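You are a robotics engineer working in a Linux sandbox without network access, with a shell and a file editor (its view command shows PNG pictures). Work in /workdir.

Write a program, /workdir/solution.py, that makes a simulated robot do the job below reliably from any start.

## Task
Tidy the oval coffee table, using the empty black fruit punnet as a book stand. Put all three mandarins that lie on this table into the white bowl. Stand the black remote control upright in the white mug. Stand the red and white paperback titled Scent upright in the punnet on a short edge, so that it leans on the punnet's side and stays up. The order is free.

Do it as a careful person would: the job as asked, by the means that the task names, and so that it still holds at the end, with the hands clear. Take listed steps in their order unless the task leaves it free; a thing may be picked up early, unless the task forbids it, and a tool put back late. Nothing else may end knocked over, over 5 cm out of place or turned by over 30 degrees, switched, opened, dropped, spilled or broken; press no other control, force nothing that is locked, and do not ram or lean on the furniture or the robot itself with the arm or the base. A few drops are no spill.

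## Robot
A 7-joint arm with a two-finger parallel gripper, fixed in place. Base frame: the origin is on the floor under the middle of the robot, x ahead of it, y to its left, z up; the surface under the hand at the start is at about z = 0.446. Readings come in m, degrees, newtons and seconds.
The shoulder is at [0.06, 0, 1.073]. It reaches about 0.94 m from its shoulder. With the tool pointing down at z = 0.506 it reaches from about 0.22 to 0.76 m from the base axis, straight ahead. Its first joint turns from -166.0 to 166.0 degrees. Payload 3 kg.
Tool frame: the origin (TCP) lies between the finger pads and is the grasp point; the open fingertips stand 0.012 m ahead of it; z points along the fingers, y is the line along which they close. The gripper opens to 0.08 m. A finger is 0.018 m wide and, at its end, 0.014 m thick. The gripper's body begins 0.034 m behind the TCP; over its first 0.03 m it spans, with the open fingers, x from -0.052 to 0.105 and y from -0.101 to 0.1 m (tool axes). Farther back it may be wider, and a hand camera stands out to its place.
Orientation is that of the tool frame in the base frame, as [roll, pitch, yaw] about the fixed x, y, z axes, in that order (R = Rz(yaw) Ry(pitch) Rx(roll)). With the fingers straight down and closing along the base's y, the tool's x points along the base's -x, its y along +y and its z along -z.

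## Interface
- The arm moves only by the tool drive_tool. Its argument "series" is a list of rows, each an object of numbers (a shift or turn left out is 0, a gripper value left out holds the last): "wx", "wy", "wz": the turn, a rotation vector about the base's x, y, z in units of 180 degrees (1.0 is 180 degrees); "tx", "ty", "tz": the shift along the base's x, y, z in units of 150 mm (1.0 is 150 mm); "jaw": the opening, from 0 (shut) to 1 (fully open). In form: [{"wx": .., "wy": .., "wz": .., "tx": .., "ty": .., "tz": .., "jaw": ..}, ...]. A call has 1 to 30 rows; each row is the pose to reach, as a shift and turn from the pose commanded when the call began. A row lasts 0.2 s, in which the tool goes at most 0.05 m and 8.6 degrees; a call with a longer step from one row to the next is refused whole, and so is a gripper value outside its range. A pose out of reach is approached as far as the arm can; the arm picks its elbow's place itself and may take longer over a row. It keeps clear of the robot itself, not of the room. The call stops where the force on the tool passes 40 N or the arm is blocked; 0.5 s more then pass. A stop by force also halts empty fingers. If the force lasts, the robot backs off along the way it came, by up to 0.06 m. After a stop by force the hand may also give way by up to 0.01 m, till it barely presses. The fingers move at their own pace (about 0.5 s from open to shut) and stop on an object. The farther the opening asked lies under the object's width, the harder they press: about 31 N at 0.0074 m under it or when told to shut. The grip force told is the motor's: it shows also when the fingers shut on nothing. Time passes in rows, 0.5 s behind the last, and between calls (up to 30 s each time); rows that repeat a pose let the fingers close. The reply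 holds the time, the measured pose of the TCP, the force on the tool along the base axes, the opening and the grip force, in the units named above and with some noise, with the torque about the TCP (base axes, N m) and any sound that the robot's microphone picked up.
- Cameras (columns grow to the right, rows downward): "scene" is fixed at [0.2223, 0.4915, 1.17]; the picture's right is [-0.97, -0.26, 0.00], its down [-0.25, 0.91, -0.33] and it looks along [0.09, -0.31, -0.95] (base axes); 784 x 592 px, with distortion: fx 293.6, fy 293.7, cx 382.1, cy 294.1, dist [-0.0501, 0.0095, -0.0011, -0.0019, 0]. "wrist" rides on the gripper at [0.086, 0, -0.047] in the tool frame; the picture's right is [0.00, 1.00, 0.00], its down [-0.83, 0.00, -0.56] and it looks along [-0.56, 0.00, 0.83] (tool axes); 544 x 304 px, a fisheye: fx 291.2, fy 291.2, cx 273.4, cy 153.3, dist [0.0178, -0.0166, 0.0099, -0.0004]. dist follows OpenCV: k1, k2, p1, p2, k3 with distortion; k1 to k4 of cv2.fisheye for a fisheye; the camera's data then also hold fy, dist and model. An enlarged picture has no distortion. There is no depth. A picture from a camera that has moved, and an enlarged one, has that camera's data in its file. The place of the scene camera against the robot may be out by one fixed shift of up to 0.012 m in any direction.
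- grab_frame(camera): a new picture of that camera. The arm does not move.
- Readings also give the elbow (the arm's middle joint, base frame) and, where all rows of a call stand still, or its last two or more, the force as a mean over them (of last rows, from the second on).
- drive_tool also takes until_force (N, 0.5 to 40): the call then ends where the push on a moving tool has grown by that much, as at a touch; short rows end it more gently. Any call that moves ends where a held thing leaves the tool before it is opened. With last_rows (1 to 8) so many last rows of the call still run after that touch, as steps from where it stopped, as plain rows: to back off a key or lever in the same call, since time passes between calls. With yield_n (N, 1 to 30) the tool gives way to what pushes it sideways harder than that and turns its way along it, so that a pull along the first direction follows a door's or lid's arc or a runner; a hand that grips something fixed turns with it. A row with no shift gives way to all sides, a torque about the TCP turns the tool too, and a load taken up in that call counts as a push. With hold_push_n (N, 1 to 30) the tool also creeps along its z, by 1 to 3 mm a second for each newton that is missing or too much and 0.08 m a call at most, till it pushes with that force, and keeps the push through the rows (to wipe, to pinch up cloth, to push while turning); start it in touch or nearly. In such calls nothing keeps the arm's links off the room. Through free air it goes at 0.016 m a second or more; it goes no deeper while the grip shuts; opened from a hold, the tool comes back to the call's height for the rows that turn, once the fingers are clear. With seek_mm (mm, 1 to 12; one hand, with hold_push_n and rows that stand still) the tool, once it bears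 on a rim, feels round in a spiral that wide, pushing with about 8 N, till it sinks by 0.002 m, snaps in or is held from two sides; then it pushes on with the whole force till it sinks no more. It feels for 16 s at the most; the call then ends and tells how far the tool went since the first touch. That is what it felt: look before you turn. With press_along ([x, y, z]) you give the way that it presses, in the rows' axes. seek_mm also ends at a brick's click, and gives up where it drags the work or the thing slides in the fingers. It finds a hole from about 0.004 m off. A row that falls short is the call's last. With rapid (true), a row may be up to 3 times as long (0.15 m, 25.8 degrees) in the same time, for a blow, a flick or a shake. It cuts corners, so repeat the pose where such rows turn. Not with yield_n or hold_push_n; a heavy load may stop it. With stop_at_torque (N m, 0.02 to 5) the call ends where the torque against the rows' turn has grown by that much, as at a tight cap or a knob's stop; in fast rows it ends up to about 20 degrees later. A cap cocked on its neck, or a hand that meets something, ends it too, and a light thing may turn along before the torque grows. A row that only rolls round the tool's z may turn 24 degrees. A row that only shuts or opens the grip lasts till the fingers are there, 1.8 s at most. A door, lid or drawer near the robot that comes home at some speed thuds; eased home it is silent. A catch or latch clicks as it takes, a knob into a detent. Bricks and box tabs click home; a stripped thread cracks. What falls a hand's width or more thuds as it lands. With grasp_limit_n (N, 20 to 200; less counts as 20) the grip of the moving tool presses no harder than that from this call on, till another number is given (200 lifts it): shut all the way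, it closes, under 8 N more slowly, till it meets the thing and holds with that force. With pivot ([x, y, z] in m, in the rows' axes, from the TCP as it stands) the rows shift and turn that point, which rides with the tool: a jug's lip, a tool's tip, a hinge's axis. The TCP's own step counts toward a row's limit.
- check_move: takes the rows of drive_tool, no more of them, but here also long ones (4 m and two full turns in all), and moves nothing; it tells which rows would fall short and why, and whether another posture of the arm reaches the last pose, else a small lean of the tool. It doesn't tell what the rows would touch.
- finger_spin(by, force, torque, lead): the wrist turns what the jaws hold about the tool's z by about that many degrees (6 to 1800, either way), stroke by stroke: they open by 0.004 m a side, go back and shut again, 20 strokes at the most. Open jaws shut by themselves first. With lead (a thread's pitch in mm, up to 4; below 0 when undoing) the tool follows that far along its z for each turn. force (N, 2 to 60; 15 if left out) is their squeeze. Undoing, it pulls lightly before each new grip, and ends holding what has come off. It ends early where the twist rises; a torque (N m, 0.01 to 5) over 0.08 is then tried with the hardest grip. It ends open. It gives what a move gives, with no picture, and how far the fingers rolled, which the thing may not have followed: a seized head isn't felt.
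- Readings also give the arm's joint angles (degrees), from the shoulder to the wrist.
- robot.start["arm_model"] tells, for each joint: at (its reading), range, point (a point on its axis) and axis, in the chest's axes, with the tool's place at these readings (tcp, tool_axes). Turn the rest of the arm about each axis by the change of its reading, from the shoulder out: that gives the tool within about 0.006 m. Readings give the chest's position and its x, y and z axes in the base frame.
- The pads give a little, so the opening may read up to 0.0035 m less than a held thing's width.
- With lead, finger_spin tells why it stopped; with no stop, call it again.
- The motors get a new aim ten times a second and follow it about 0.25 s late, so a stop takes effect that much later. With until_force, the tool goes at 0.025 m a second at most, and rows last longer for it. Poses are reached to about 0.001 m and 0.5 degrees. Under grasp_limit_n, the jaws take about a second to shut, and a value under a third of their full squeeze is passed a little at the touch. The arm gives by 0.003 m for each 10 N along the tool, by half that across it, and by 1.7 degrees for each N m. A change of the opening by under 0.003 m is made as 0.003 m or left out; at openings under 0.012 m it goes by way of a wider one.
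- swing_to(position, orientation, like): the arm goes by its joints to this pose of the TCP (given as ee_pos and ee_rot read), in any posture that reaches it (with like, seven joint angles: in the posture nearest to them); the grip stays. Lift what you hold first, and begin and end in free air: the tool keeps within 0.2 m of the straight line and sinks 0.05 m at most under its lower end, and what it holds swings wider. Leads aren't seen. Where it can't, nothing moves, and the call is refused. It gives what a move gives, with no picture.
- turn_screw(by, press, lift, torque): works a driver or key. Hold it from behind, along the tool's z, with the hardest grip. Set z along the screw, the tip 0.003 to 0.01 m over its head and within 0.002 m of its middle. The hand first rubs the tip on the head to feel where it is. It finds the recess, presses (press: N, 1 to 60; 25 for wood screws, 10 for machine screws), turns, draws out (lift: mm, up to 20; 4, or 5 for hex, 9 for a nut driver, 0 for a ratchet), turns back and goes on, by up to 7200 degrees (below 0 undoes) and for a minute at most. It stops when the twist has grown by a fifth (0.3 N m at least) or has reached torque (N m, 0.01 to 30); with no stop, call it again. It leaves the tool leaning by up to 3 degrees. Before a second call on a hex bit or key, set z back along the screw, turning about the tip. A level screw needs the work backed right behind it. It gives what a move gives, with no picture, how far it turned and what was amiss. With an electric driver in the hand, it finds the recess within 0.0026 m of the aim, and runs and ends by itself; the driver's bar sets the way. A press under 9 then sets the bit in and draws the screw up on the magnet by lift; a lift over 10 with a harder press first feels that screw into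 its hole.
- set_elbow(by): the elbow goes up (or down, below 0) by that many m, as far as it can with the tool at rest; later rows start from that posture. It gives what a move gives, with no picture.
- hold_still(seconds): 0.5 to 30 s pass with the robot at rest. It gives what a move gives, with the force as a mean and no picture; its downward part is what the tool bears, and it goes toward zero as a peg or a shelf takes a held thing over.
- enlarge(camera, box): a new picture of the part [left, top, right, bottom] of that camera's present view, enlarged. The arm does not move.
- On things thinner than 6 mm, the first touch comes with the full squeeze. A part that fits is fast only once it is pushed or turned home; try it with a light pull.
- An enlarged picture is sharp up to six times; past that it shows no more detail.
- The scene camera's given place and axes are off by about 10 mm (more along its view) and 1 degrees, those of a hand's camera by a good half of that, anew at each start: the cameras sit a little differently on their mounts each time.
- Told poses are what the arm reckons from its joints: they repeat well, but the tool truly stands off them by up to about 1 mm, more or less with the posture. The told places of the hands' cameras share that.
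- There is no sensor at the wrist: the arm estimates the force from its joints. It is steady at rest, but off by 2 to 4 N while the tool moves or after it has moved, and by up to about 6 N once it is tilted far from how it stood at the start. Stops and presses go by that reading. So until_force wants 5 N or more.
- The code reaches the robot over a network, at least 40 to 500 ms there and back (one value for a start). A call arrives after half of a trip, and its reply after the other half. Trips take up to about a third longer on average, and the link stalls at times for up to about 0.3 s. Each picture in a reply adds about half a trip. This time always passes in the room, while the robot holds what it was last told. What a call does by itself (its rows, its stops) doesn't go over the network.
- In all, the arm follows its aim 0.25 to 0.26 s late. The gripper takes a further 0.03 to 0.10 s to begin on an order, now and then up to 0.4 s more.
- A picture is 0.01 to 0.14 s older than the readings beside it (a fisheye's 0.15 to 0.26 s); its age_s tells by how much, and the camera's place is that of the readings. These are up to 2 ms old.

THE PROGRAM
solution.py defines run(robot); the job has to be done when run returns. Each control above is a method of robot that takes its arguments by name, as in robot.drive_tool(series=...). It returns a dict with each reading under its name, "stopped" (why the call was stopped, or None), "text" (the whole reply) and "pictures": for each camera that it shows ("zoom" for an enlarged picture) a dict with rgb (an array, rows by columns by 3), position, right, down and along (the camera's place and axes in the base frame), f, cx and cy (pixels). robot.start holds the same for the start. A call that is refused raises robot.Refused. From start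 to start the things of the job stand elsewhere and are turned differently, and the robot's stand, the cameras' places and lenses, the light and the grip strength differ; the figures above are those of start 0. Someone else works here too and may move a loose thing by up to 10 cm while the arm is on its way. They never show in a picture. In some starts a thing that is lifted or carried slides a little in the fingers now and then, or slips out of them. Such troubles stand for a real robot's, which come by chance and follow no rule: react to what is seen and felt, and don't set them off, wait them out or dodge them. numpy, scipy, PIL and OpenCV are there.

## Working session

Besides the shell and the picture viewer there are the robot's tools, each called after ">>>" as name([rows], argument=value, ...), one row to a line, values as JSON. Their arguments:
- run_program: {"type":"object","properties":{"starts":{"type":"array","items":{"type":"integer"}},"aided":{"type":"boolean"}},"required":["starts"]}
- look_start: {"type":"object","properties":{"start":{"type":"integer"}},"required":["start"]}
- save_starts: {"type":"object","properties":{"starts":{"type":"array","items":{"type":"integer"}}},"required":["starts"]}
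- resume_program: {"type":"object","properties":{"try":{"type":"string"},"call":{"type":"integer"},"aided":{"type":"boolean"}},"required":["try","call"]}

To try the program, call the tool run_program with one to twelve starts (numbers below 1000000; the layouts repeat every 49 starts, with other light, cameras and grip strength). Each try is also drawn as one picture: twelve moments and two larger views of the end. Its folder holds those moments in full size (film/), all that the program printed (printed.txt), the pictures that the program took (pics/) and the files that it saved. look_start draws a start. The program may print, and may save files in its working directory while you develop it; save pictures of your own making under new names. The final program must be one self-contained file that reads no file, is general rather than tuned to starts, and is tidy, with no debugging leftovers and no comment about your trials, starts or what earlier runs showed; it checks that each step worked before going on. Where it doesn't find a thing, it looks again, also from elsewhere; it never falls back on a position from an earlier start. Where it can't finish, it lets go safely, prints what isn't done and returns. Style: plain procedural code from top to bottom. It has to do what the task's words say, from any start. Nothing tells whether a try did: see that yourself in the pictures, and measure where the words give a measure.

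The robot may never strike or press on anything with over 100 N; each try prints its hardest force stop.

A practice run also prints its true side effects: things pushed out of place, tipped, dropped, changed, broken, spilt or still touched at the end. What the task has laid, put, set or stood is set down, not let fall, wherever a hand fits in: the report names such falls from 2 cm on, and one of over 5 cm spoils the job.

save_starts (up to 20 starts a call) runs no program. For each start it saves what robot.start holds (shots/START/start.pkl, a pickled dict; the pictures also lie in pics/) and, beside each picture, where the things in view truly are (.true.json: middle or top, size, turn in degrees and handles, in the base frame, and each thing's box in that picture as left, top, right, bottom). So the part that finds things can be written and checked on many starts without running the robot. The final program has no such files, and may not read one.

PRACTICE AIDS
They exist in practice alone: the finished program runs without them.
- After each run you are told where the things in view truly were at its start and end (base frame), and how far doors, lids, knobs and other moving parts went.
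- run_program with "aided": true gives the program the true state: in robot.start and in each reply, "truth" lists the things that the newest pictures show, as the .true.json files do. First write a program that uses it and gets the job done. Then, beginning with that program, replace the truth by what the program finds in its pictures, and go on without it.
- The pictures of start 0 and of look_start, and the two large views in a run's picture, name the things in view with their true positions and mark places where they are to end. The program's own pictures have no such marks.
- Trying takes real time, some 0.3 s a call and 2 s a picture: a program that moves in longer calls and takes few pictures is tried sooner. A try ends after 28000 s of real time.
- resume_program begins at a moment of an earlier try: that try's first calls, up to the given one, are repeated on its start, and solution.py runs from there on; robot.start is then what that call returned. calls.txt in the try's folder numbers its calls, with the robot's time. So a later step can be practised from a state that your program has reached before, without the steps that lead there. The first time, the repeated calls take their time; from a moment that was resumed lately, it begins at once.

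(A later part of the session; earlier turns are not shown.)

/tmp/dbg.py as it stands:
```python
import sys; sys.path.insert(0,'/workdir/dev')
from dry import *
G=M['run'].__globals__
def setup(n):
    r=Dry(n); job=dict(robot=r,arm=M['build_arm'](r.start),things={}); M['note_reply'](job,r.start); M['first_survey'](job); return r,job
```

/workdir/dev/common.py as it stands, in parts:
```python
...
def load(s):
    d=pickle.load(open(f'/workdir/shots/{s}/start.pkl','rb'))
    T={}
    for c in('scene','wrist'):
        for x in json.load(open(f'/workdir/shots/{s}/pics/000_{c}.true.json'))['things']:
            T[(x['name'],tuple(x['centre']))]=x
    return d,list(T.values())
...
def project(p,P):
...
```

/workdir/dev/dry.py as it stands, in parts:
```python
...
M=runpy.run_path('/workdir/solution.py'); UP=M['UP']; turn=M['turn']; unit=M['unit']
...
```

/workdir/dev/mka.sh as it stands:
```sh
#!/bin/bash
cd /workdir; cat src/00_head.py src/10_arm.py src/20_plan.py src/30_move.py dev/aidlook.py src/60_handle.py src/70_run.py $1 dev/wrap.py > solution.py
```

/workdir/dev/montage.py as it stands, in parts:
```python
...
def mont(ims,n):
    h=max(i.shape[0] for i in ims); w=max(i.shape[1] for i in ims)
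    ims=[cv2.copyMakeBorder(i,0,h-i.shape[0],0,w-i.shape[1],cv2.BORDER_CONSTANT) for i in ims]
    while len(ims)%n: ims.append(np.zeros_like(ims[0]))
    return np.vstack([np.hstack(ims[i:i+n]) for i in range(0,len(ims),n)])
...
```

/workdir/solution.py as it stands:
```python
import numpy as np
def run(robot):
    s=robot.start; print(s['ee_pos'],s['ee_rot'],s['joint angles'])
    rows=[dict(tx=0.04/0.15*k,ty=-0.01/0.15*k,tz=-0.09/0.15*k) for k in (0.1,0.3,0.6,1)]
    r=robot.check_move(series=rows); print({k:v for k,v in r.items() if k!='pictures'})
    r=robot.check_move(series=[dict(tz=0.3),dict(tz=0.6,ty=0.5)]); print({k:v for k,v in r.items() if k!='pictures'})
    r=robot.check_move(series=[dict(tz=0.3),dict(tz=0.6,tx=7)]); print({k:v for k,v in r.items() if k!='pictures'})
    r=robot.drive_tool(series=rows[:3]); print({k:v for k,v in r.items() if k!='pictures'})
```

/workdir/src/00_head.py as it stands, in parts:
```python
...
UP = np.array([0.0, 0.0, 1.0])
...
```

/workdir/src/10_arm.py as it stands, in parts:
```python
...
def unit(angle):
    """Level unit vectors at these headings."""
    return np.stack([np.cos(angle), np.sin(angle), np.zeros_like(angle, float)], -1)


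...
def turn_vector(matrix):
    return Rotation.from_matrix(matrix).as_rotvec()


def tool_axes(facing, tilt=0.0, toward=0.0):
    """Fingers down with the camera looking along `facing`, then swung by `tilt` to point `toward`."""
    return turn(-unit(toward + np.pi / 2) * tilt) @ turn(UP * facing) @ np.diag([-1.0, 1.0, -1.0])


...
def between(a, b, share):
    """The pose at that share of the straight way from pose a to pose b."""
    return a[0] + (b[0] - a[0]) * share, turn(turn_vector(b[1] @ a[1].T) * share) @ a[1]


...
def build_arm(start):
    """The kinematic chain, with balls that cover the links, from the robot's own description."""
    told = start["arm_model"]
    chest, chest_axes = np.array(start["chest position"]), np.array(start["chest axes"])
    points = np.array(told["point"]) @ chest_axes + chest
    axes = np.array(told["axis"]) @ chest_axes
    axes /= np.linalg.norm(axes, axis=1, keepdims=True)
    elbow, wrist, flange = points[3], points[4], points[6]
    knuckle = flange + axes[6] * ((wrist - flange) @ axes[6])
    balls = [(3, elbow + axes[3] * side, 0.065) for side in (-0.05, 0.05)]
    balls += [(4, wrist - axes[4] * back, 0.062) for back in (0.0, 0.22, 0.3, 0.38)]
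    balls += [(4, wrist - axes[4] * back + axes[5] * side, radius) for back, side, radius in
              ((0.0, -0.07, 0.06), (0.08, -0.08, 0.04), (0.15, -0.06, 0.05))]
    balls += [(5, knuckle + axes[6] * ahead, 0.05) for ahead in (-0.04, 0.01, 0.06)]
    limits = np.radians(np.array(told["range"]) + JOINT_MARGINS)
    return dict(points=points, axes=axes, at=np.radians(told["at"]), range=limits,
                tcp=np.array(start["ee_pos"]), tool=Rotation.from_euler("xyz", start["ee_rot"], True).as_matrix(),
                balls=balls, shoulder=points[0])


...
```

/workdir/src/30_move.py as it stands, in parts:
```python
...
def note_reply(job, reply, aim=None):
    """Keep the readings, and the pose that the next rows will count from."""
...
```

>>> resume_program(try="020_start24", call=169)

```text
start 24: the program ran to its end; ended at 351 s after 4 calls; force stops 0; side effects: none; picture: runs/021_start24/film.png
truly, at the start (base frame, m): mandarin middle [0.753, 0.339, 0.475], turned 119.0 degrees; rice bowl middle [0.59, 0.466, 0.483], turned 20.0 degrees; mandarin middle [0.569, 0.277, 0.475], turned -113.0 degrees; television remote middle [0.46, 0.341, 0.463], turned 136.0 degrees; mug middle [0.37, 0.492, 0.501], turned -37.0 degrees; paperback middle [0.455, 0.121, 0.463], turned -76.0 degrees; fruit punnet middle [0.194, 0.639, 0.541], turned -121.0 degrees; mandarin middle [0.339, 0.23, 0.475], turned 113.0 degrees; tied tulip bunch middle [0.76, 0.03, 0.672], turned -136.0 degrees; bottle cap middle [0.766, 0.231, 0.763], turned 14.0 degrees; flower vase middle [0.738, 0.019, 0.553], turned -136.0 degrees
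truly, at the end (base frame, m): mandarin middle [0.563, 0.451, 0.505], turned 167.0 degrees; rice bowl middle [0.589, 0.466, 0.483], turned 20.0 degrees; mandarin middle [0.599, 0.449, 0.482], turned -41.0 degrees; television remote middle [0.281, 0.276, 0.464], turned 77.0 degrees; mug middle [0.37, 0.492, 0.501], turned -37.0 degrees; paperback middle [0.455, 0.121, 0.463], turned -76.0 degrees; fruit punnet middle [0.194, 0.639, 0.541], turned -121.0 degrees; mandarin middle [0.582, 0.489, 0.49], turned 129.0 degrees; remote power button middle [0.217, 0.28, 0.474], slid to -0.0 (shut 0.0, open 0.002); remote mute button middle [0.222, 0.301, 0.474], slid to -0.0 (shut 0.0, open 0.002); remote volume up button middle [0.252, 0.272, 0.474], slid to -0.0 (shut 0.0, open 0.002); remote channel up button middle [0.257, 0.293, 0.474], slid to -0.0 (shut 0.0, open 0.002); remote volume down button middle [0.275, 0.266, 0.474], slid to -0.0 (shut 0.0, open 0.002); remote channel down button middle [0.28, 0.288, 0.474], slid to -0.0 (shut 0.0, open 0.002); cake box middle [0.183, 0.603, 0.476], turned -117.0 degrees
truly, parts that move: remote channel down button slides from 0 (shut) to 2 (open) mm: -0 at the start, -0 to -0 on the way, -0 at the end; remote channel up button slides from 0 (shut) to 2 (open) mm: -0 at the start, -0 to -0 on the way, -0 at the end; remote volume down button slides from 0 (shut) to 2 (open) mm: -0 at the start, -0 to -0 on the way, -0 at the end; remote volume up button slides from 0 (shut) to 2 (open) mm: -0 at the start, -0 to -0 on the way, -0 at the end; remote mute button slides from 0 (shut) to 2 (open) mm: -0 at the start, -0 to -0 on the way, -0 at the end; remote power button slides from 0 (shut) to 2 (open) mm: -0 at the start,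 -0 to -0 on the way, -0 at the end
[0.2006, 0.2945, 0.5652] [179.8, -48.1, -13.0] [99.5, 61.9, -14.0, 128.9, -83.6, 34.0, 11.1]
{'stopped': None, 'text': "would fall short: row 1, 2, 3, 4 (row 1: the arm would meet the robot's body; short by 0.007 m and 0.0 degrees; no clear posture reaches the last pose from here; it does with the tool turned by [-9.0, -9.0, -8.0] degrees about the base axes)", 'would fall short': "row 1, 2, 3, 4 (row 1: the arm would meet the robot's body; short by 0.007 m and 0.0 degrees; no clear posture reaches the last pose from here; it does with the tool turned by [-9.0, -9.0, -8.0] degrees about the base axes)"}
{'stopped': None, 'text': "would fall short: row 1 (row 1: the arm would meet the robot's body; short by 0.013 m and 0.0 degrees; another posture of the arm reaches the last pose)", 'would fall short': "row 1 (row 1: the arm would meet the robot's body; short by 0.013 m and 0.0 degrees; another posture of the arm reaches the last pose)"}
{'stopped': None, 'text': "would fall short: row 1, 2 (row 1: the arm would meet the robot's body; short by 0.013 m and 0.0 degrees; no clear posture reaches the last pose from here)", 'would fall short': "row 1, 2 (row 1: the arm would meet the robot's body; short by 0.013 m and 0.0 degrees; no clear posture reaches the last pose from here)"}
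{'stopped': None, 'text': "time: 351.2\nee_pos: [0.2019, 0.2943, 0.5631]\nee_rot: [179.8, -48.1, -13.0]\nft_force: [-0.3, 0.6, -2.7]\nmoment: [-0.01, -0.26, -0.08]\nopening: 0.0658\ngripper_force: 0.0\njoint angles: [99.4, 62.3, -14.1, 128.6, -83.7, 34.0, 11.2]\nelbow: [0.0279, 0.316, 1.1492]\nout of reach, approached as far as the arm can: row 1 (row 1: the arm would meet the robot's body; short by 0.007 m and 0.0 degrees)\njoints allow a turn about the tool's z of: [10.0, -220.0]\nchest position: [-0.0, 0.0001, 1.0729]\nchest axes: [[1.0, 0.0, 0.0], [0.0, 1.0, 0.0], [0.0, 0.0, 1.0]]", 'time': 351.2, 'ee_pos': [0.2019, 0.2943, 0.5631], 'ee_rot': [179.8, -48.1, -13.0], 'ft_force': [-0.3, 0.6, -2.7], 'moment': [-0.01, -0.26, -0.08], 'opening': 0.0658, 'gripper_force': 0.0, 'joint angles': [99.4, 62.3, -14.1, 128.6, -83.7, 34.0, 11.2], 'elbow': [0.0279, 0.316, 1.1492], 'out of reach, approached as far as the arm can': "row 1 (row 1: the arm would meet the robot's body; short by 0.007 m and 0.0 degrees)", "joints allow a turn about the tool's z of": [10.0, -220.0], 'chest position': [-0.0, 0.0001, 1.0729], 'chest axes': [[1.0, 0.0, 0.0], [0.0, 1.0, 0.0], [0.0, 0.0, 1.0]]}
```

```bash
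cd /workdir && bash dev/mka.sh && cat > /tmp/a.py <<'E'
exec(open('/workdir/dev/dbg.py').read())
d,T=load(24); arm=M['build_arm'](d)
for q in ([99.5, 61.9, -14.0, 128.9, -83.6, 34.0, 11.1],[70, 60, 5, 130, -102, 48, 12],[102, 52, -9, 135, -76, 39, 6],[72, 54, 8, 134, -97, 49, 10]):
    j=np.radians([q]); tcp,tool,_,links=M['forward'](arm,j)
    print(tcp,tool[0].T)
    for link,place,r in arm['balls']:
        p=links[link][0]@place+links[link][1]; print(link,p,r,[round(float(M['gaps'](p,r,[b])),3) for b in M['STAND']])
    H=M['HAND']; print([round(float(M['gaps'](M['carried'](tcp,tool,H),H[:,3],[b])[0]),3) for b in M['STAND']])
E
python /tmp/a.py; grep -n "drive .* 4  \|drive .* [12][0-9] 8" runs/020_start24/log.txt | sed -n 20,60p | cut -c1-150
```

```text
[[0.2   0.295 0.565]] [[ 0.652 -0.15   0.743]
 [-0.227 -0.974  0.003]
 [ 0.724 -0.171 -0.669]]
3 [[0.076 0.318 1.162]] 0.065 [0.364, 0.452, 0.195, 0.155]
3 [[-0.021  0.313  1.14 ]] 0.065 [0.342, 0.431, 0.115, 0.154]
4 [[0.11  0.334 0.768]] 0.062 [0.056, 0.197, 0.235, 0.179]
4 [[0.062 0.37  0.979]] 0.062 [0.217, 0.337, 0.218, 0.208]
4 [[0.045 0.383 1.056]] 0.062 [0.29, 0.402, 0.214, 0.221]
4 [[0.027 0.396 1.133]] 0.062 [0.365, 0.471, 0.212, 0.234]
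4 [[0.117 0.403 0.757]] 0.06 [0.125, 0.264, 0.283, 0.25]
4 [[0.101 0.426 0.833]] 0.04 [0.185, 0.326, 0.306, 0.29]
4 [[0.083 0.417 0.903]] 0.05 [0.205, 0.34, 0.278, 0.27]
5 [[0.021 0.337 0.73 ]] 0.05 [0.069, 0.204, 0.178, 0.188]
5 [[0.058 0.328 0.697]] 0.05 [0.06, 0.193, 0.204, 0.183]
5 [[0.094 0.32  0.663]] 0.05 [0.055, 0.185, 0.236, 0.187]
[0.044, 0.128, 0.247, 0.163]
[[0.206 0.284 0.558]] [[ 0.721 -0.165  0.673]
 [-0.234 -0.972  0.012]
 [ 0.653 -0.166 -0.739]]
3 [[0.208 0.283 1.156]] 0.065 [0.353, 0.447, 0.302, 0.165]
3 [[0.113 0.313 1.163]] 0.065 [0.364, 0.452, 0.225, 0.157]
4 [[0.137 0.322 0.768]] 0.062 [0.044, 0.19, 0.253, 0.174]
4 [[0.164 0.353 0.985]] 0.062 [0.213, 0.337, 0.291, 0.212]
4 [[0.174 0.364 1.063]] 0.062 [0.288, 0.405, 0.305, 0.226]
4 [[0.184 0.376 1.142]] 0.062 [0.365, 0.476, 0.32, 0.24]
4 [[0.143 0.391 0.758]] 0.06 [0.113, 0.256, 0.296, 0.244]
4 [[0.153 0.412 0.835]] 0.04 [0.174, 0.32, 0.337, 0.287]
4 [[0.16  0.402 0.907]] 0.05 [0.195, 0.336, 0.327, 0.27]
5 [[0.045 0.325 0.74 ]] 0.05 [0.057, 0.193, 0.188, 0.175]
5 [[0.077 0.317 0.703]] 0.05 [0.049, 0.182, 0.213, 0.172]
5 [[0.11  0.308 0.666]] 0.05 [0.043, 0.175, 0.244, 0.178]
[0.045, 0.12, 0.248, 0.16]
[[0.144 0.308 0.611]] [[ 0.659 -0.141  0.739]
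 [-0.214 -0.977  0.005]
 [ 0.721 -0.161 -0.674]]
3 [[0.06  0.301 1.209]] 0.065 [0.407, 0.488, 0.172, 0.145]
3 [[-0.039  0.29   1.197]] 0.065 [0.393, 0.473, 0.086, 0.141]
4 [[0.054 0.338 0.815]] 0.062 [0.077, 0.216, 0.191, 0.176]
4 [[0.024 0.36  1.032]] 0.062 [0.258, 0.369, 0.184, 0.199]
4 [[0.014 0.368 1.111]] 0.062 [0.334, 0.437, 0.182, 0.207]
4 [[0.003 0.377 1.19 ]] 0.062 [0.41, 0.508, 0.181, 0.219]
4 [[0.064 0.407 0.81 ]] 0.06 [0.14, 0.28, 0.247, 0.248]
4 [[0.055 0.425 0.888]] 0.04 [0.211, 0.348, 0.274, 0.285]
4 [[0.043 0.412 0.958]] 0.05 [0.239, 0.367, 0.246, 0.262]
5 [[-0.034  0.348  0.778]] 0.05 [0.084, 0.224, 0.148, 0.206]
5 [[0.002 0.34  0.744]] 0.05 [0.072, 0.209, 0.165, 0.192]
5 [[0.038 0.332 0.71 ]] 0.05 [0.064, 0.197, 0.188, 0.184]
[0.006, 0.131, 0.194, 0.136]
[[0.176 0.3   0.592]] [[ 0.725 -0.163  0.669]
 [-0.222 -0.975  0.003]
 [ 0.652 -0.15  -0.743]]
3 [[0.191 0.281 1.187]] 0.065 [0.382, 0.471, 0.284, 0.157]
3 [[0.095 0.304 1.198]] 0.065 [0.396, 0.479, 0.204, 0.149]
4 [[0.107 0.332 0.803]] 0.062 [0.066, 0.207, 0.231, 0.177]
4 [[0.138 0.355 1.02 ]] 0.062 [0.245, 0.36, 0.27, 0.206]
4 [[0.149 0.363 1.099]] 0.062 [0.321, 0.429, 0.283, 0.217]
4 [[0.16  0.372 1.178]] 0.062 [0.397, 0.5, 0.297, 0.23]
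4 [[0.113 0.401 0.795]] 0.06 [0.13, 0.271, 0.279, 0.248]
4 [[0.125 0.419 0.873]] 0.04 [0.198, 0.339, 0.32, 0.288]
4 [[0.133 0.407 0.944]] 0.05 [0.224, 0.357, 0.308, 0.268]
5 [[0.015 0.337 0.775]] 0.05 [0.073, 0.213, 0.173, 0.188]
5 [[0.047 0.33  0.738]] 0.05 [0.062, 0.198, 0.193, 0.18]
5 [[0.08  0.322 0.701]] 0.05 [0.054, 0.187, 0.218, 0.178]
[0.014, 0.127, 0.218, 0.143]
182:   #210 drive 420.5 19 8 [0.2059, 0.293, 0.5603] F [-1.5, -1.5, -2.3] o 0.0658 q [70, 59, 5, 130, -102, 48, 12]  
185:   #213 drive 425.8 4  [0.1863, 0.2974, 0.5825] F [0.4, 0.6, -2.8] o 0.066 q [71, 56, 7, 133, -99, 49, 11]  
197:   #228 drive 454.7 4  [0.2055, 0.2929, 0.5597] F [-0.8, -1.1, -2.9] o 0.066 q [70, 60, 5, 130, -102, 48, 12]  
198:   #229 drive 455.9 19 8 [0.2062, 0.2931, 0.5602] F [-1.0, -1.1, -2.6] o 0.066 q [70, 60, 5, 130, -102, 48, 12]  
201:   #232 drive 461.4 4  [0.1866, 0.2973, 0.5818] F [0.3, -0.9, -4.0] o 0.0655 q [71, 56, 7, 133, -99, 49, 11]  
213:   #247 drive 487.8 4  [0.2059, 0.2937, 0.5616] F [0.3, 0.1, -2.0] o 0.0655 q [70, 59, 5, 130, -102, 48, 12]  
214:   #248 drive 489.0 20 8 [0.2059, 0.2928, 0.5605] F [1.3, -0.8, -3.2] o 0.0655 q [70, 60, 5, 130, -102, 48, 12]  
217:   #251 drive 494.4 4  [0.1861, 0.2974, 0.5825] F [0.3, -0.6, -2.4] o 0.066 q [71, 56, 7, 133, -99, 49, 11]  
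229:   #266 drive 522.1 4  [0.2055, 0.2935, 0.5596] F [-0.3, -0.9, -3.4] o 0.066 q [70, 60, 5, 129, -102, 48, 11]  
230:   #267 drive 523.3 19 8 [0.2056, 0.2935, 0.5597] F [-0.2, -0.8, -3.4] o 0.066 q [70, 60, 5, 129, -102, 48, 11]  
233:   #270 drive 528.7 4  [0.1866, 0.2972, 0.5824] F [0.8, -1.1, -3.3] o 0.066 q [71, 56, 7, 133, -99, 49, 10]  
245:   #285 drive 556.1 4  [0.2055, 0.2936, 0.5598] F [-0.3, -1.5, -2.5] o 0.066 q [70, 60, 5, 130, -102, 48, 12]  
246:   #286 drive 557.2 19 8 [0.2056, 0.2936, 0.5599] F [-0.4, -1.6, -2.6] o 0.066 q [70, 60, 5, 130, -102, 48, 12]  
249:   #289 drive 562.6 4  [0.1859, 0.2979, 0.5828] F [-0.5, -1.1, -2.6] o 0.0655 q [71, 56, 7, 133, -99, 49, 11]  
261:   #304 drive 590.4 4  [0.2056, 0.2933, 0.5604] F [-0.7, -1.0, -3.2] o 0.0655 q [70, 60, 5, 130, -102, 48, 12]  
262:   #305 drive 591.6 19 8 [0.2056, 0.2933, 0.5593] F [-0.4, -0.7, -3.7] o 0.0655 q [70, 60, 5, 129, -102, 48, 12]  
265:   #308 drive 597.1 4  [0.1864, 0.2971, 0.582] F [-0.4, -1.5, -1.9] o 0.066 q [71, 56, 7, 133, -99, 49, 11]  
277:   #323 drive 621.7 4  [0.2054, 0.2932, 0.5616] F [-1.1, -1.7, -1.3] o 0.066 q [70, 59, 5, 130, -102, 48, 12]  
278:   #324 drive 622.9 20 8 [0.2062, 0.2931, 0.5605] F [-0.7, -1.6, -1.2] o 0.066 q [70, 59, 5, 130, -102, 48, 12]  
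281:   #327 drive 628.2 4  [0.1859, 0.2973, 0.583] F [-0.6, -1.3, -2.7] o 0.0659 q [71, 56, 7, 133, -99, 49, 11]  
```

```bash
cd /workdir && cat src/00_head.py src/10_arm.py src/20_plan.py src/30_move.py > solution.py && cat >> solution.py <<'E'
import re,pickle
def run(robot):
    job=dict(robot=robot,arm=build_arm(robot.start),things={}); note_reply(job,robot.start)
    rng=np.random.default_rng(0); out=[]; p0=job['pose']
    for n in range(260):
        az=np.radians(rng.uniform(-80,80)); tilt=np.radians(rng.uniform(0,75)); tw=az+np.radians(rng.uniform(-70,70)); z=rng.uniform(0.42,0.6)
        axes=tool_axes(tw+rng.choice([0,np.pi/2,-np.pi/2,rng.uniform(-3,3)]),tilt,tw)
        a=unit(az)*0.58+UP*z,axes; b=unit(az)*0.1+UP*z,axes
        mid=unit(az/2)*0.62+UP*0.7,between(p0,a,0.5)[1]
        path=[mid,a]+[between(a,b,s) for s in np.linspace(0,1,25)[1:]]
        rows=[dict(zip(("tx","ty","tz","wx","wy","wz"),map(float,[*(p[0]-p0[0])/0.15,*turn_vector(p[1]@p0[1].T)/np.pi]))) for p in path]
        try: t=robot.check_move(series=rows)['text']
        except robot.Refused as e: t='refused '+str(e)
        out.append((path,t))
    print(robot.check_move(series=[dict(tz=0.1)]))
    pickle.dump((robot.start['joint angles'],out),open('probe.pkl','wb'))
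    for p,t in out[:6]: print(t[:200])
E
```

```text
(no output)
```

>>> run_program(starts=[24], aided=true)

```text
start 24: the program ran to its end; ended at 60 s after 261 calls; force stops 0; side effects: none; picture: runs/022_start24/film.png
truly, at the start (base frame, m): mandarin middle [0.753, 0.339, 0.475], turned 119.0 degrees; rice bowl middle [0.59, 0.466, 0.483], turned 20.0 degrees; mandarin middle [0.569, 0.277, 0.475], turned -113.0 degrees; television remote middle [0.46, 0.341, 0.463], turned 136.0 degrees; mug middle [0.37, 0.492, 0.501], turned -37.0 degrees; paperback middle [0.455, 0.121, 0.463], turned -76.0 degrees; fruit punnet middle [0.194, 0.639, 0.541], turned -121.0 degrees; mandarin middle [0.339, 0.23, 0.475], turned 113.0 degrees; tied tulip bunch middle [0.76, 0.03, 0.672], turned -136.0 degrees; bottle cap middle [0.766, 0.231, 0.763], turned 14.0 degrees; flower vase middle [0.738, 0.019, 0.553], turned -136.0 degrees
truly, at the end (base frame, m): mandarin middle [0.753, 0.339, 0.475], turned 119.0 degrees; rice bowl middle [0.59, 0.466, 0.483], turned 20.0 degrees; mandarin middle [0.569, 0.277, 0.475], turned -113.0 degrees; television remote middle [0.46, 0.341, 0.463], turned 136.0 degrees; mug middle [0.37, 0.492, 0.501], turned -37.0 degrees; paperback middle [0.455, 0.121, 0.463], turned -76.0 degrees; fruit punnet middle [0.194, 0.639, 0.541], turned -121.0 degrees; mandarin middle [0.339, 0.23, 0.475], turned 113.0 degrees; tied tulip bunch middle [0.76, 0.03, 0.672], turned -136.0 degrees; bottle cap middle [0.766, 0.231, 0.763], turned 14.0 degrees; flower vase middle [0.738, 0.019, 0.553], turned -136.0 degrees
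mandarin', 'centre': [0.569, 0.277, 0.475], 'size': [0.048, 0.048, 0.044], 'yaw': -113.0, 'tilt': 24, 'foot_top_z': [0.445, 0.505]}, {'name': 'television remote', 'centre': [0.46, 0.341, 0.463], 'size': [0.044, 0.165, 0.017], 'yaw': 136.0, 'tilt': 0, 'foot_top_z': [0.455, 0.472]}, {'name': 'mug', 'centre': [0.37, 0.492, 0.501], 'size': [0.109, 0.076, 0.092], 'yaw': -37.0, 'tilt': 0, 'foot_top_z': [0.455, 0.547]}, {'name': 'paperback', 'centre': [0.455, 0.121, 0.463], 'size': [0.187, 0.128, 0.016], 'yaw': -76.0, 'tilt': 0, 'foot_top_z': [0.455, 0.471]}, {'name': 'fruit punnet', 'centre': [0.194, 0.639, 0.541], 'size': [0.185, 0.125, 0.088], 'yaw': -121.0, 'tilt': 0, 'foot_top_z': [0.497, 0.585]}, {'name': 'mandarin', 'centre': [0.339, 0.23, 0.475], 'size': [0.048, 0.048, 0.044], 'yaw': 113.0, 'tilt': 24, 'foot_top_z': [0.445, 0.505]}, {'name': 'tied tulip bunch', 'centre': [0.76, 0.03, 0.672], 'size': [0.281, 0.26, 0.417], 'yaw': -136.0, 'tilt': 0, 'foot_top_z': [0.463, 0.88]}, {'name': 'bottle cap', 'centre': [0.766, 0.231, 0.763], 'size': [0.034, 0.034, 0.016], 'yaw': 14.0, 'tilt': 0, 'foot_top_z': [0.755, 0.771]}, {'name': 'flower vase', 'centre': [0.738, 0.019, 0.553], 'size': [0.11, 0.109, 0.195], 'yaw': -136.0, 'tilt': 0, 'foot_top_z': [0.455, 0.65]}], 'pictures': {}}
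would fall short: row 2, 3, 4, 17, 18, 19, 20, 21, 22, 23, 24, 25, 26 (row 2: joint 2, 7 at its end (1 is at the shoulder); short by 0.027 m and 6.0 degrees; no clear posture reaches the last pose fro
would fall short: row 2, 3, 4, 5, 6, 7, 8, 9, 10, 11, 12, 13, 14, 15, 16, 17, 18, 19, 20, 21, 22, 23, 24, 25, 26 (row 2: joint 5 at its end (1 is at the shoulder); short by 0.074 m and 34.0 degrees; n
would fall short: row 2, 3, 4, 5, 6, 7, 8, 9, 10, 11, 12, 13, 14, 15, 16, 17, 18, 19, 20, 21, 22, 23, 24, 25, 26 (row 2: joint 2, 7 at its end (1 is at the shoulder); short by 0.074 m and 12.0 degrees
would fall short: row 10, 11, 12, 13, 14, 15, 16, 17, 18, 19, 20, 21, 22, 23, 24, 25, 26 (row 10: joint 2, 5 at its end (1 is at the shoulder); short by 0.022 m and 1.0 degrees; no clear posture reach
would fall short: row 13, 14, 15, 16, 17, 18, 19, 20, 21, 22, 23, 24, 25, 26 (row 13: the arm would meet the robot's body; short by 0.014 m and 0.0 degrees; no clear posture reaches the last pose from
would fall short: row 14, 15, 16, 17, 18, 19, 20, 21, 22, 23, 24, 25, 26 (row 14: the arm would meet the robot's body; short by 0.009 m and 0.0 degrees; no clear posture reaches the last pose from her
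```

```bash
cd /workdir && bash dev/mka.sh && cat > /tmp/a.py <<'E'
exec(open('/workdir/dev/dbg.py').read())
import re
d,T=load(24); arm=M['build_arm'](d); arm['range']=np.radians(d['arm_model']['range'])
q0,out=pickle.load(open('/workdir/runs/022_start24/probe.pkl','rb')); R=[]
for path,t in out:
    m=re.search(r"\(row (\d+): the arm would meet the robot's body; short by ([\d.]+) m and ([\d.]+)",t)
    if not m or int(m[1])<4: continue
    k=int(m[1])-1; sh=float(m[2]); end=M['between'](path[k],path[k-1],sh/0.02)
    j=np.radians([q0]); p0=[x[0] for x in M['forward'](arm,j)[:2]]
    for p in M['steps_along']([p0]+path[:k]+[end],0.03,0.1): j,e=M['inverse'](arm,j,p[0],p[1],10)
    if e[0]>0.002: continue
    tcp,tool,_,links=M['forward'](arm,j)
    g=np.array([[float(M['gaps'](links[l][0]@pl+links[l][1],r,[b])) for b in M['STAND']] for l,pl,r in arm['balls']])
    H=M['HAND']; h=[float(M['gaps'](M['carried'](tcp,tool,H),H[:,3],[b])[0]) for b in M['STAND']]
    R.append([*g[2:9].min(0),*g[9:].min(0),*h,np.degrees(np.arctan2(tcp[0,1],tcp[0,0]))/1000,np.hypot(*tcp[0,:2]),tcp[0,2],np.degrees(np.arccos(-tool[0,2,2]))/1000])
R=np.array(R)*1000; print(len(R)); np.set_printoptions(threshold=9999)
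print(R[np.argsort(R[:,12])][:,[0,3,4,5,8,9,12,13,14,15]].round().astype(int))
E
python /tmp/a.py
```

```text
51
[[ 41 120  30 103  57  51 -80 289 531  59]
 [-60  22 -15  38  66  58 -63 282 516  44]
 [ 29 123  17  34 106 -16 -63 240 445  43]
 [-23 -34  -1  54   8   3 -62 220 594  55]
 [ 56 119  82 125 133  74 -57 310 428  30]
 [-69  23 -10  35  88  26 -56 247 462  34]
 [ 62 144  99 126  98  68 -53 314 487  61]
 [-83 -23  15  55   4  -5 -51 230 593  73]
 [-16  62  -7  33  78  35 -45 253 480  43]
 [ 65 125  63  89 113  57 -44 290 465  57]
 [ 47  80  56 123  61  71 -38 320 558  71]
 [ 47  82  -9  74 -24  18 -33 238 566  34]
 [ 23 109  56 148  98 113 -27 350 449  26]
 [127 213  75 169  34 123 -24 369 561  42]
 [-12 -11   9 101  34  68 -21 299 599  44]
 [ 20  55  18 100  34  34 -21 250 580  64]
 [-83 -25  10  43  55  14 -19 230 497  42]
 [ 39  84  16  60  95 111 -17 339 532  67]
 [-67 -11  42   0  47   1 -14 215 516  67]
 [ 74 159 129  77 146  41  -7 255 432  71]
 [-79 -20 -14  83  33  77  -3 290 573  54]
 [-48 -46  42 129  16  80  12 281 586  30]
 [-36  11  11  51  47  56  12 297 560  74]
 [ 33 144  13  96 114 130  14 341 476  52]
 [-50  -7  11  54  19  13  27 225 555  72]
 [ 54 107  -2  63 106  99  27 374 489  49]
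 [-57 -45  -9  69  10   9  33 251 577  68]
 [-86 -39   2  62 -11  -1  35 220 564  68]
 [-61 -64  -6  75  -1   0  35 229 560  36]
 [ 45 171  76 225 171 291  35 528 507  39]
 [ 31 185   8 117 114 128  36 353 436  36]
 [-10  35 -10  55  57  -2  37 208 496  42]
 [-47 -66  -7  70  10  20  41 248 568  52]
 [-34 100  14 150  91 162  44 400 473  38]
 [-25  85  -7 145   7 107  46 338 543  21]
 [ -9 104 -10  75  15  45  48 305 529  36]
 [-28  22  63   7  98  -5  48 240 464  63]
 [ 38 175  -7 133  15 124  52 372 564  36]
 [-10  90 -13 143  90  96  53 314 434   1]
 [-14  44   4 145  -1 114  55 338 599  24]
 [-66  80  11 145  66 196  56 429 556  49]
 [-42  12  51  -2  79 -55  56 229 483  65]
 [-41  83  12  32 102  15  60 279 454  45]
 [-38 110  21 153  91  95  63 320 452  17]
 [-30  16  68  -2  99 -33  67 225 478  68]
 [ 63 177  -5 148  20 150  67 375 557  25]
 [ 35 171 -12 128   4 132  69 396 581  51]
 [-62  81  49  99  41 111  75 338 506  65]
 [-38  83  62 195  76 151  76 349 523   6]
 [ 59 191  34 167  94 203  77 420 595  72]
 [-31  92  -9 125  67 118  80 325 491  26]]
```

```bash
cd /workdir && python - <<'E'
import sys; sys.path.insert(0,'dev')
from common import *
np.set_printoptions(precision=2,suppress=True)
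for s in list(range(0,12))+[24,49,50]:
    d,T=load(s); p=d['pictures']['scene']; print(s,np.array(p['position']),np.array(p['along']))
d,T=load(24); cv2.imwrite('view/a.jpg',np.hstack([d['pictures']['scene']['rgb'][:,:,::-1],cv2.resize(cv2.imread('runs/020_start24/film/'+sorted(__import__('os').listdir('runs/020_start24/film'))[0]),(784,592))]))
E
ls runs/021_start24/film
```

```text
0 [0.22 0.49 1.17] [ 0.09 -0.31 -0.95]
1 [ 0.4  -0.48  1.03] [ 0.11  0.89 -0.45]
2 [0.41 0.49 1.18] [ 0.24 -0.35 -0.9 ]
3 [0.4  0.64 1.17] [-0.17 -0.43 -0.89]
4 [ 0.22 -0.48  1.18] [-0.07  0.91 -0.4 ]
5 [0.4  0.5  1.17] [-0.08 -0.09 -0.99]
6 [0.4  0.5  1.17] [ 0.15 -0.05 -0.99]
7 [0.39 0.64 1.18] [-0.22 -0.42 -0.88]
8 [ 0.23 -0.48  1.19] [ 0.28  0.64 -0.72]
9 [ 0.06 -0.48  1.19] [ 0.47  0.69 -0.55]
10 [0.23 0.63 1.02] [ 0.3  -0.71 -0.63]
11 [0.4  0.5  1.17] [-0.03 -0.08 -1.  ]
24 [0.22 0.63 1.18] [-0.11 -0.59 -0.8 ]
49 [0.4  0.64 1.17] [-0.   -0.39 -0.92]
50 [0.39 0.64 1.18] [-0.28 -0.38 -0.88]
00_0s.png
01_17s.png
02_44s.png
03_62s.png
04_83s.png
05_112s.png
06_135s.png
07_178s.png
08_211s.png
09_250s.png
10_311s.png
11_351s.png
```

View /workdir/runs/021_start24/film.png

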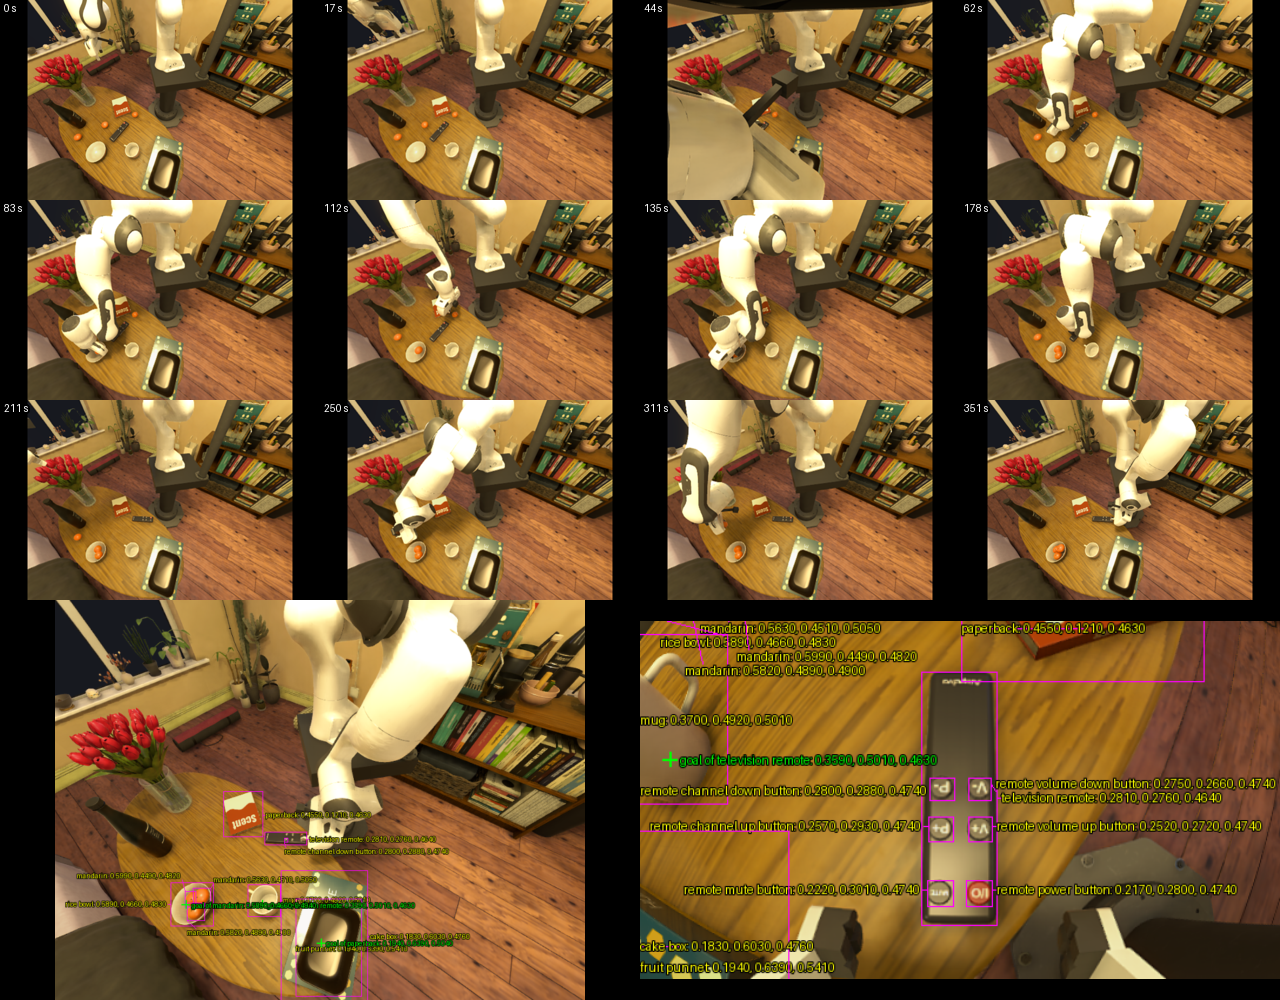

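```bash
cd /workdir && cat > /tmp/a.py <<'E'
exec(open('/workdir/dev/dbg.py').read())
d,T=load(24); arm=M['build_arm'](d); p=d['pictures']['scene']
for k in('position','right','down','along'): p[k]=np.array(p[k])
im=cv2.imread('/workdir/runs/021_start24/film/11_351s.png'); print(im.shape); s=im.shape[1]/784
j=np.radians([[99.4, 62.3, -14.1, 128.6, -83.7, 34.0, 11.2]]); tcp,tool,_,links=M['forward'](arm,j)
im=cv2.resize(im,None,fx=2/s,fy=2/s)
for link,place,r in arm['balls']:
    c=(links[link][0]@place+links[link][1])[0]; u=project(p,c)*2; v=project(p,c+p['right']*r)*2
    cv2.circle(im,np.int32(u),int(np.linalg.norm(u-v)),(0,255,0),1)
cv2.imwrite('/workdir/view/a.jpg',im[:800,500:1400])
E
python /tmp/a.py
```

```text
(400, 640, 3)
```

View /workdir/view/a.jpg

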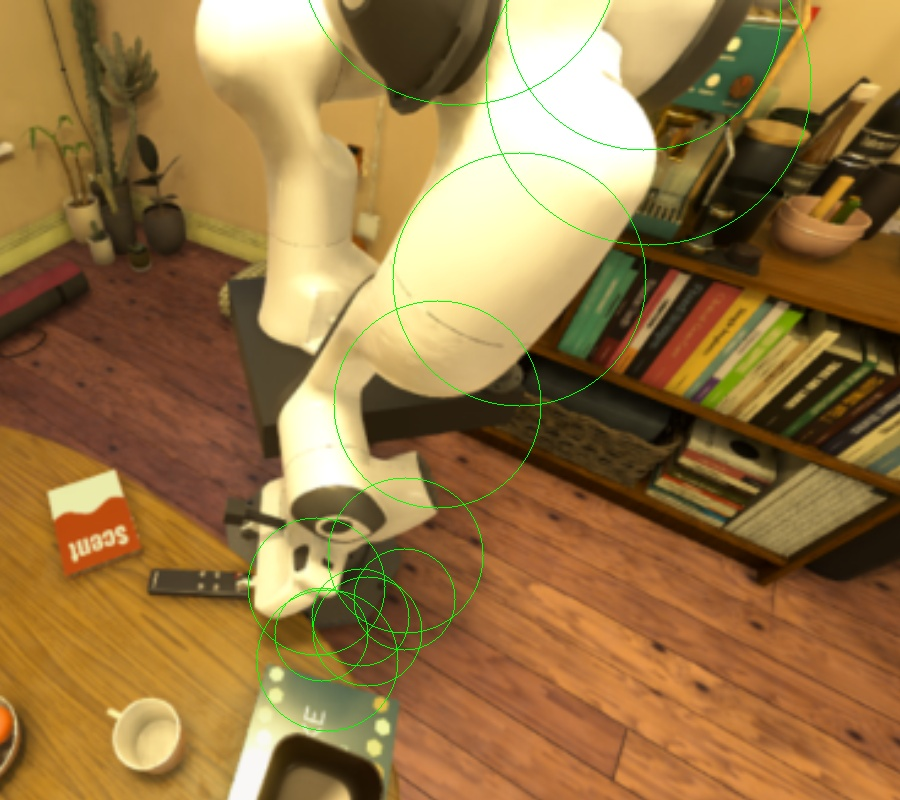

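```bash
cd /workdir && sed -i 's/((0.0, -0.07, 0.06), (0.08, -0.08, 0.04), (0.15, -0.06, 0.05))/((0.0, 0.07, 0.06), (0.08, 0.08, 0.04), (0.15, 0.06, 0.05))/' src/10_arm.py && bash dev/mka.sh && cat > /tmp/a.py <<'E'
exec(open('/workdir/dev/dbg.py').read())
d,T=load(24); arm=M['build_arm'](d); p=d['pictures']['scene']
for k in('position','right','down','along'): p[k]=np.array(p[k])
ims=[]
for f,q in (('11_351s',[99.4, 62.3, -14.1, 128.6, -83.7, 34.0, 11.2]),):
    im=cv2.imread('/workdir/runs/021_start24/film/%s.png'%f)[:,55:585]; s=im.shape[1]/784
    j=np.radians([q]); tcp,tool,_,links=M['forward'](arm,j)
    im=cv2.resize(im,None,fx=2/s,fy=2/s)
    for link,place,r in arm['balls']:
        c=(links[link][0]@place+links[link][1])[0]; u=project(p,c)*2; v=project(p,c+p['right']*r)*2
        cv2.circle(im,np.int32(u),int(np.linalg.norm(u-v)),(0,255,0),1)
    ims.append(im[:800,500:1400])
cv2.imwrite('/workdir/view/a.jpg',np.hstack(ims))
for q in ([99.5, 61.9, -14.0, 128.9, -83.6, 34.0, 11.1],[70, 59.5, 5, 130, -102, 48, 12]): print(M['arm_gap'](arm,np.radians([q]),[],None))
E
python /tmp/a.py
```

```text
[-0.003]
[-0.008]
```

View /workdir/view/a.jpg

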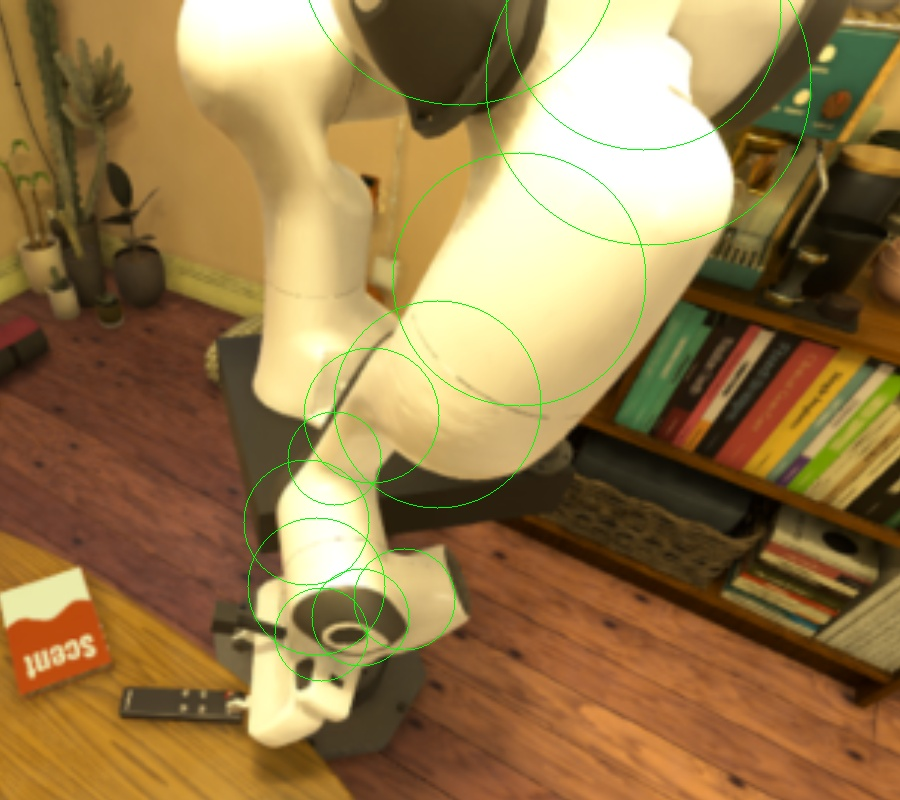

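```bash
cd /workdir && cat > /tmp/a.py <<'E'
exec(open('/workdir/dev/dbg.py').read())
ims=[]
for s in (1,4,9,3):
    d,T=load(s); p=d['pictures']['scene']
    for k in('position','right','down','along'): p[k]=np.array(p[k])
    im=p['rgb'][:,:,::-1].copy()
    for x,y,yaw,hx,hy,rad,lo,hi in M['STAND']:
        u=unit(M['ROUND']); P=(np.sign(u+1e-9)*[hx,hy,0]+u*rad)+[x,y,0]
        for z in (lo,min(hi,1.0)): cv2.polylines(im,[np.int32(project(p,P+UP*z))],True,(0,255,0))
    ims.append(im)
cv2.imwrite('/workdir/view/a.jpg',mont(ims,2))
E
python /tmp/a.py
```

```text
(no output)
```

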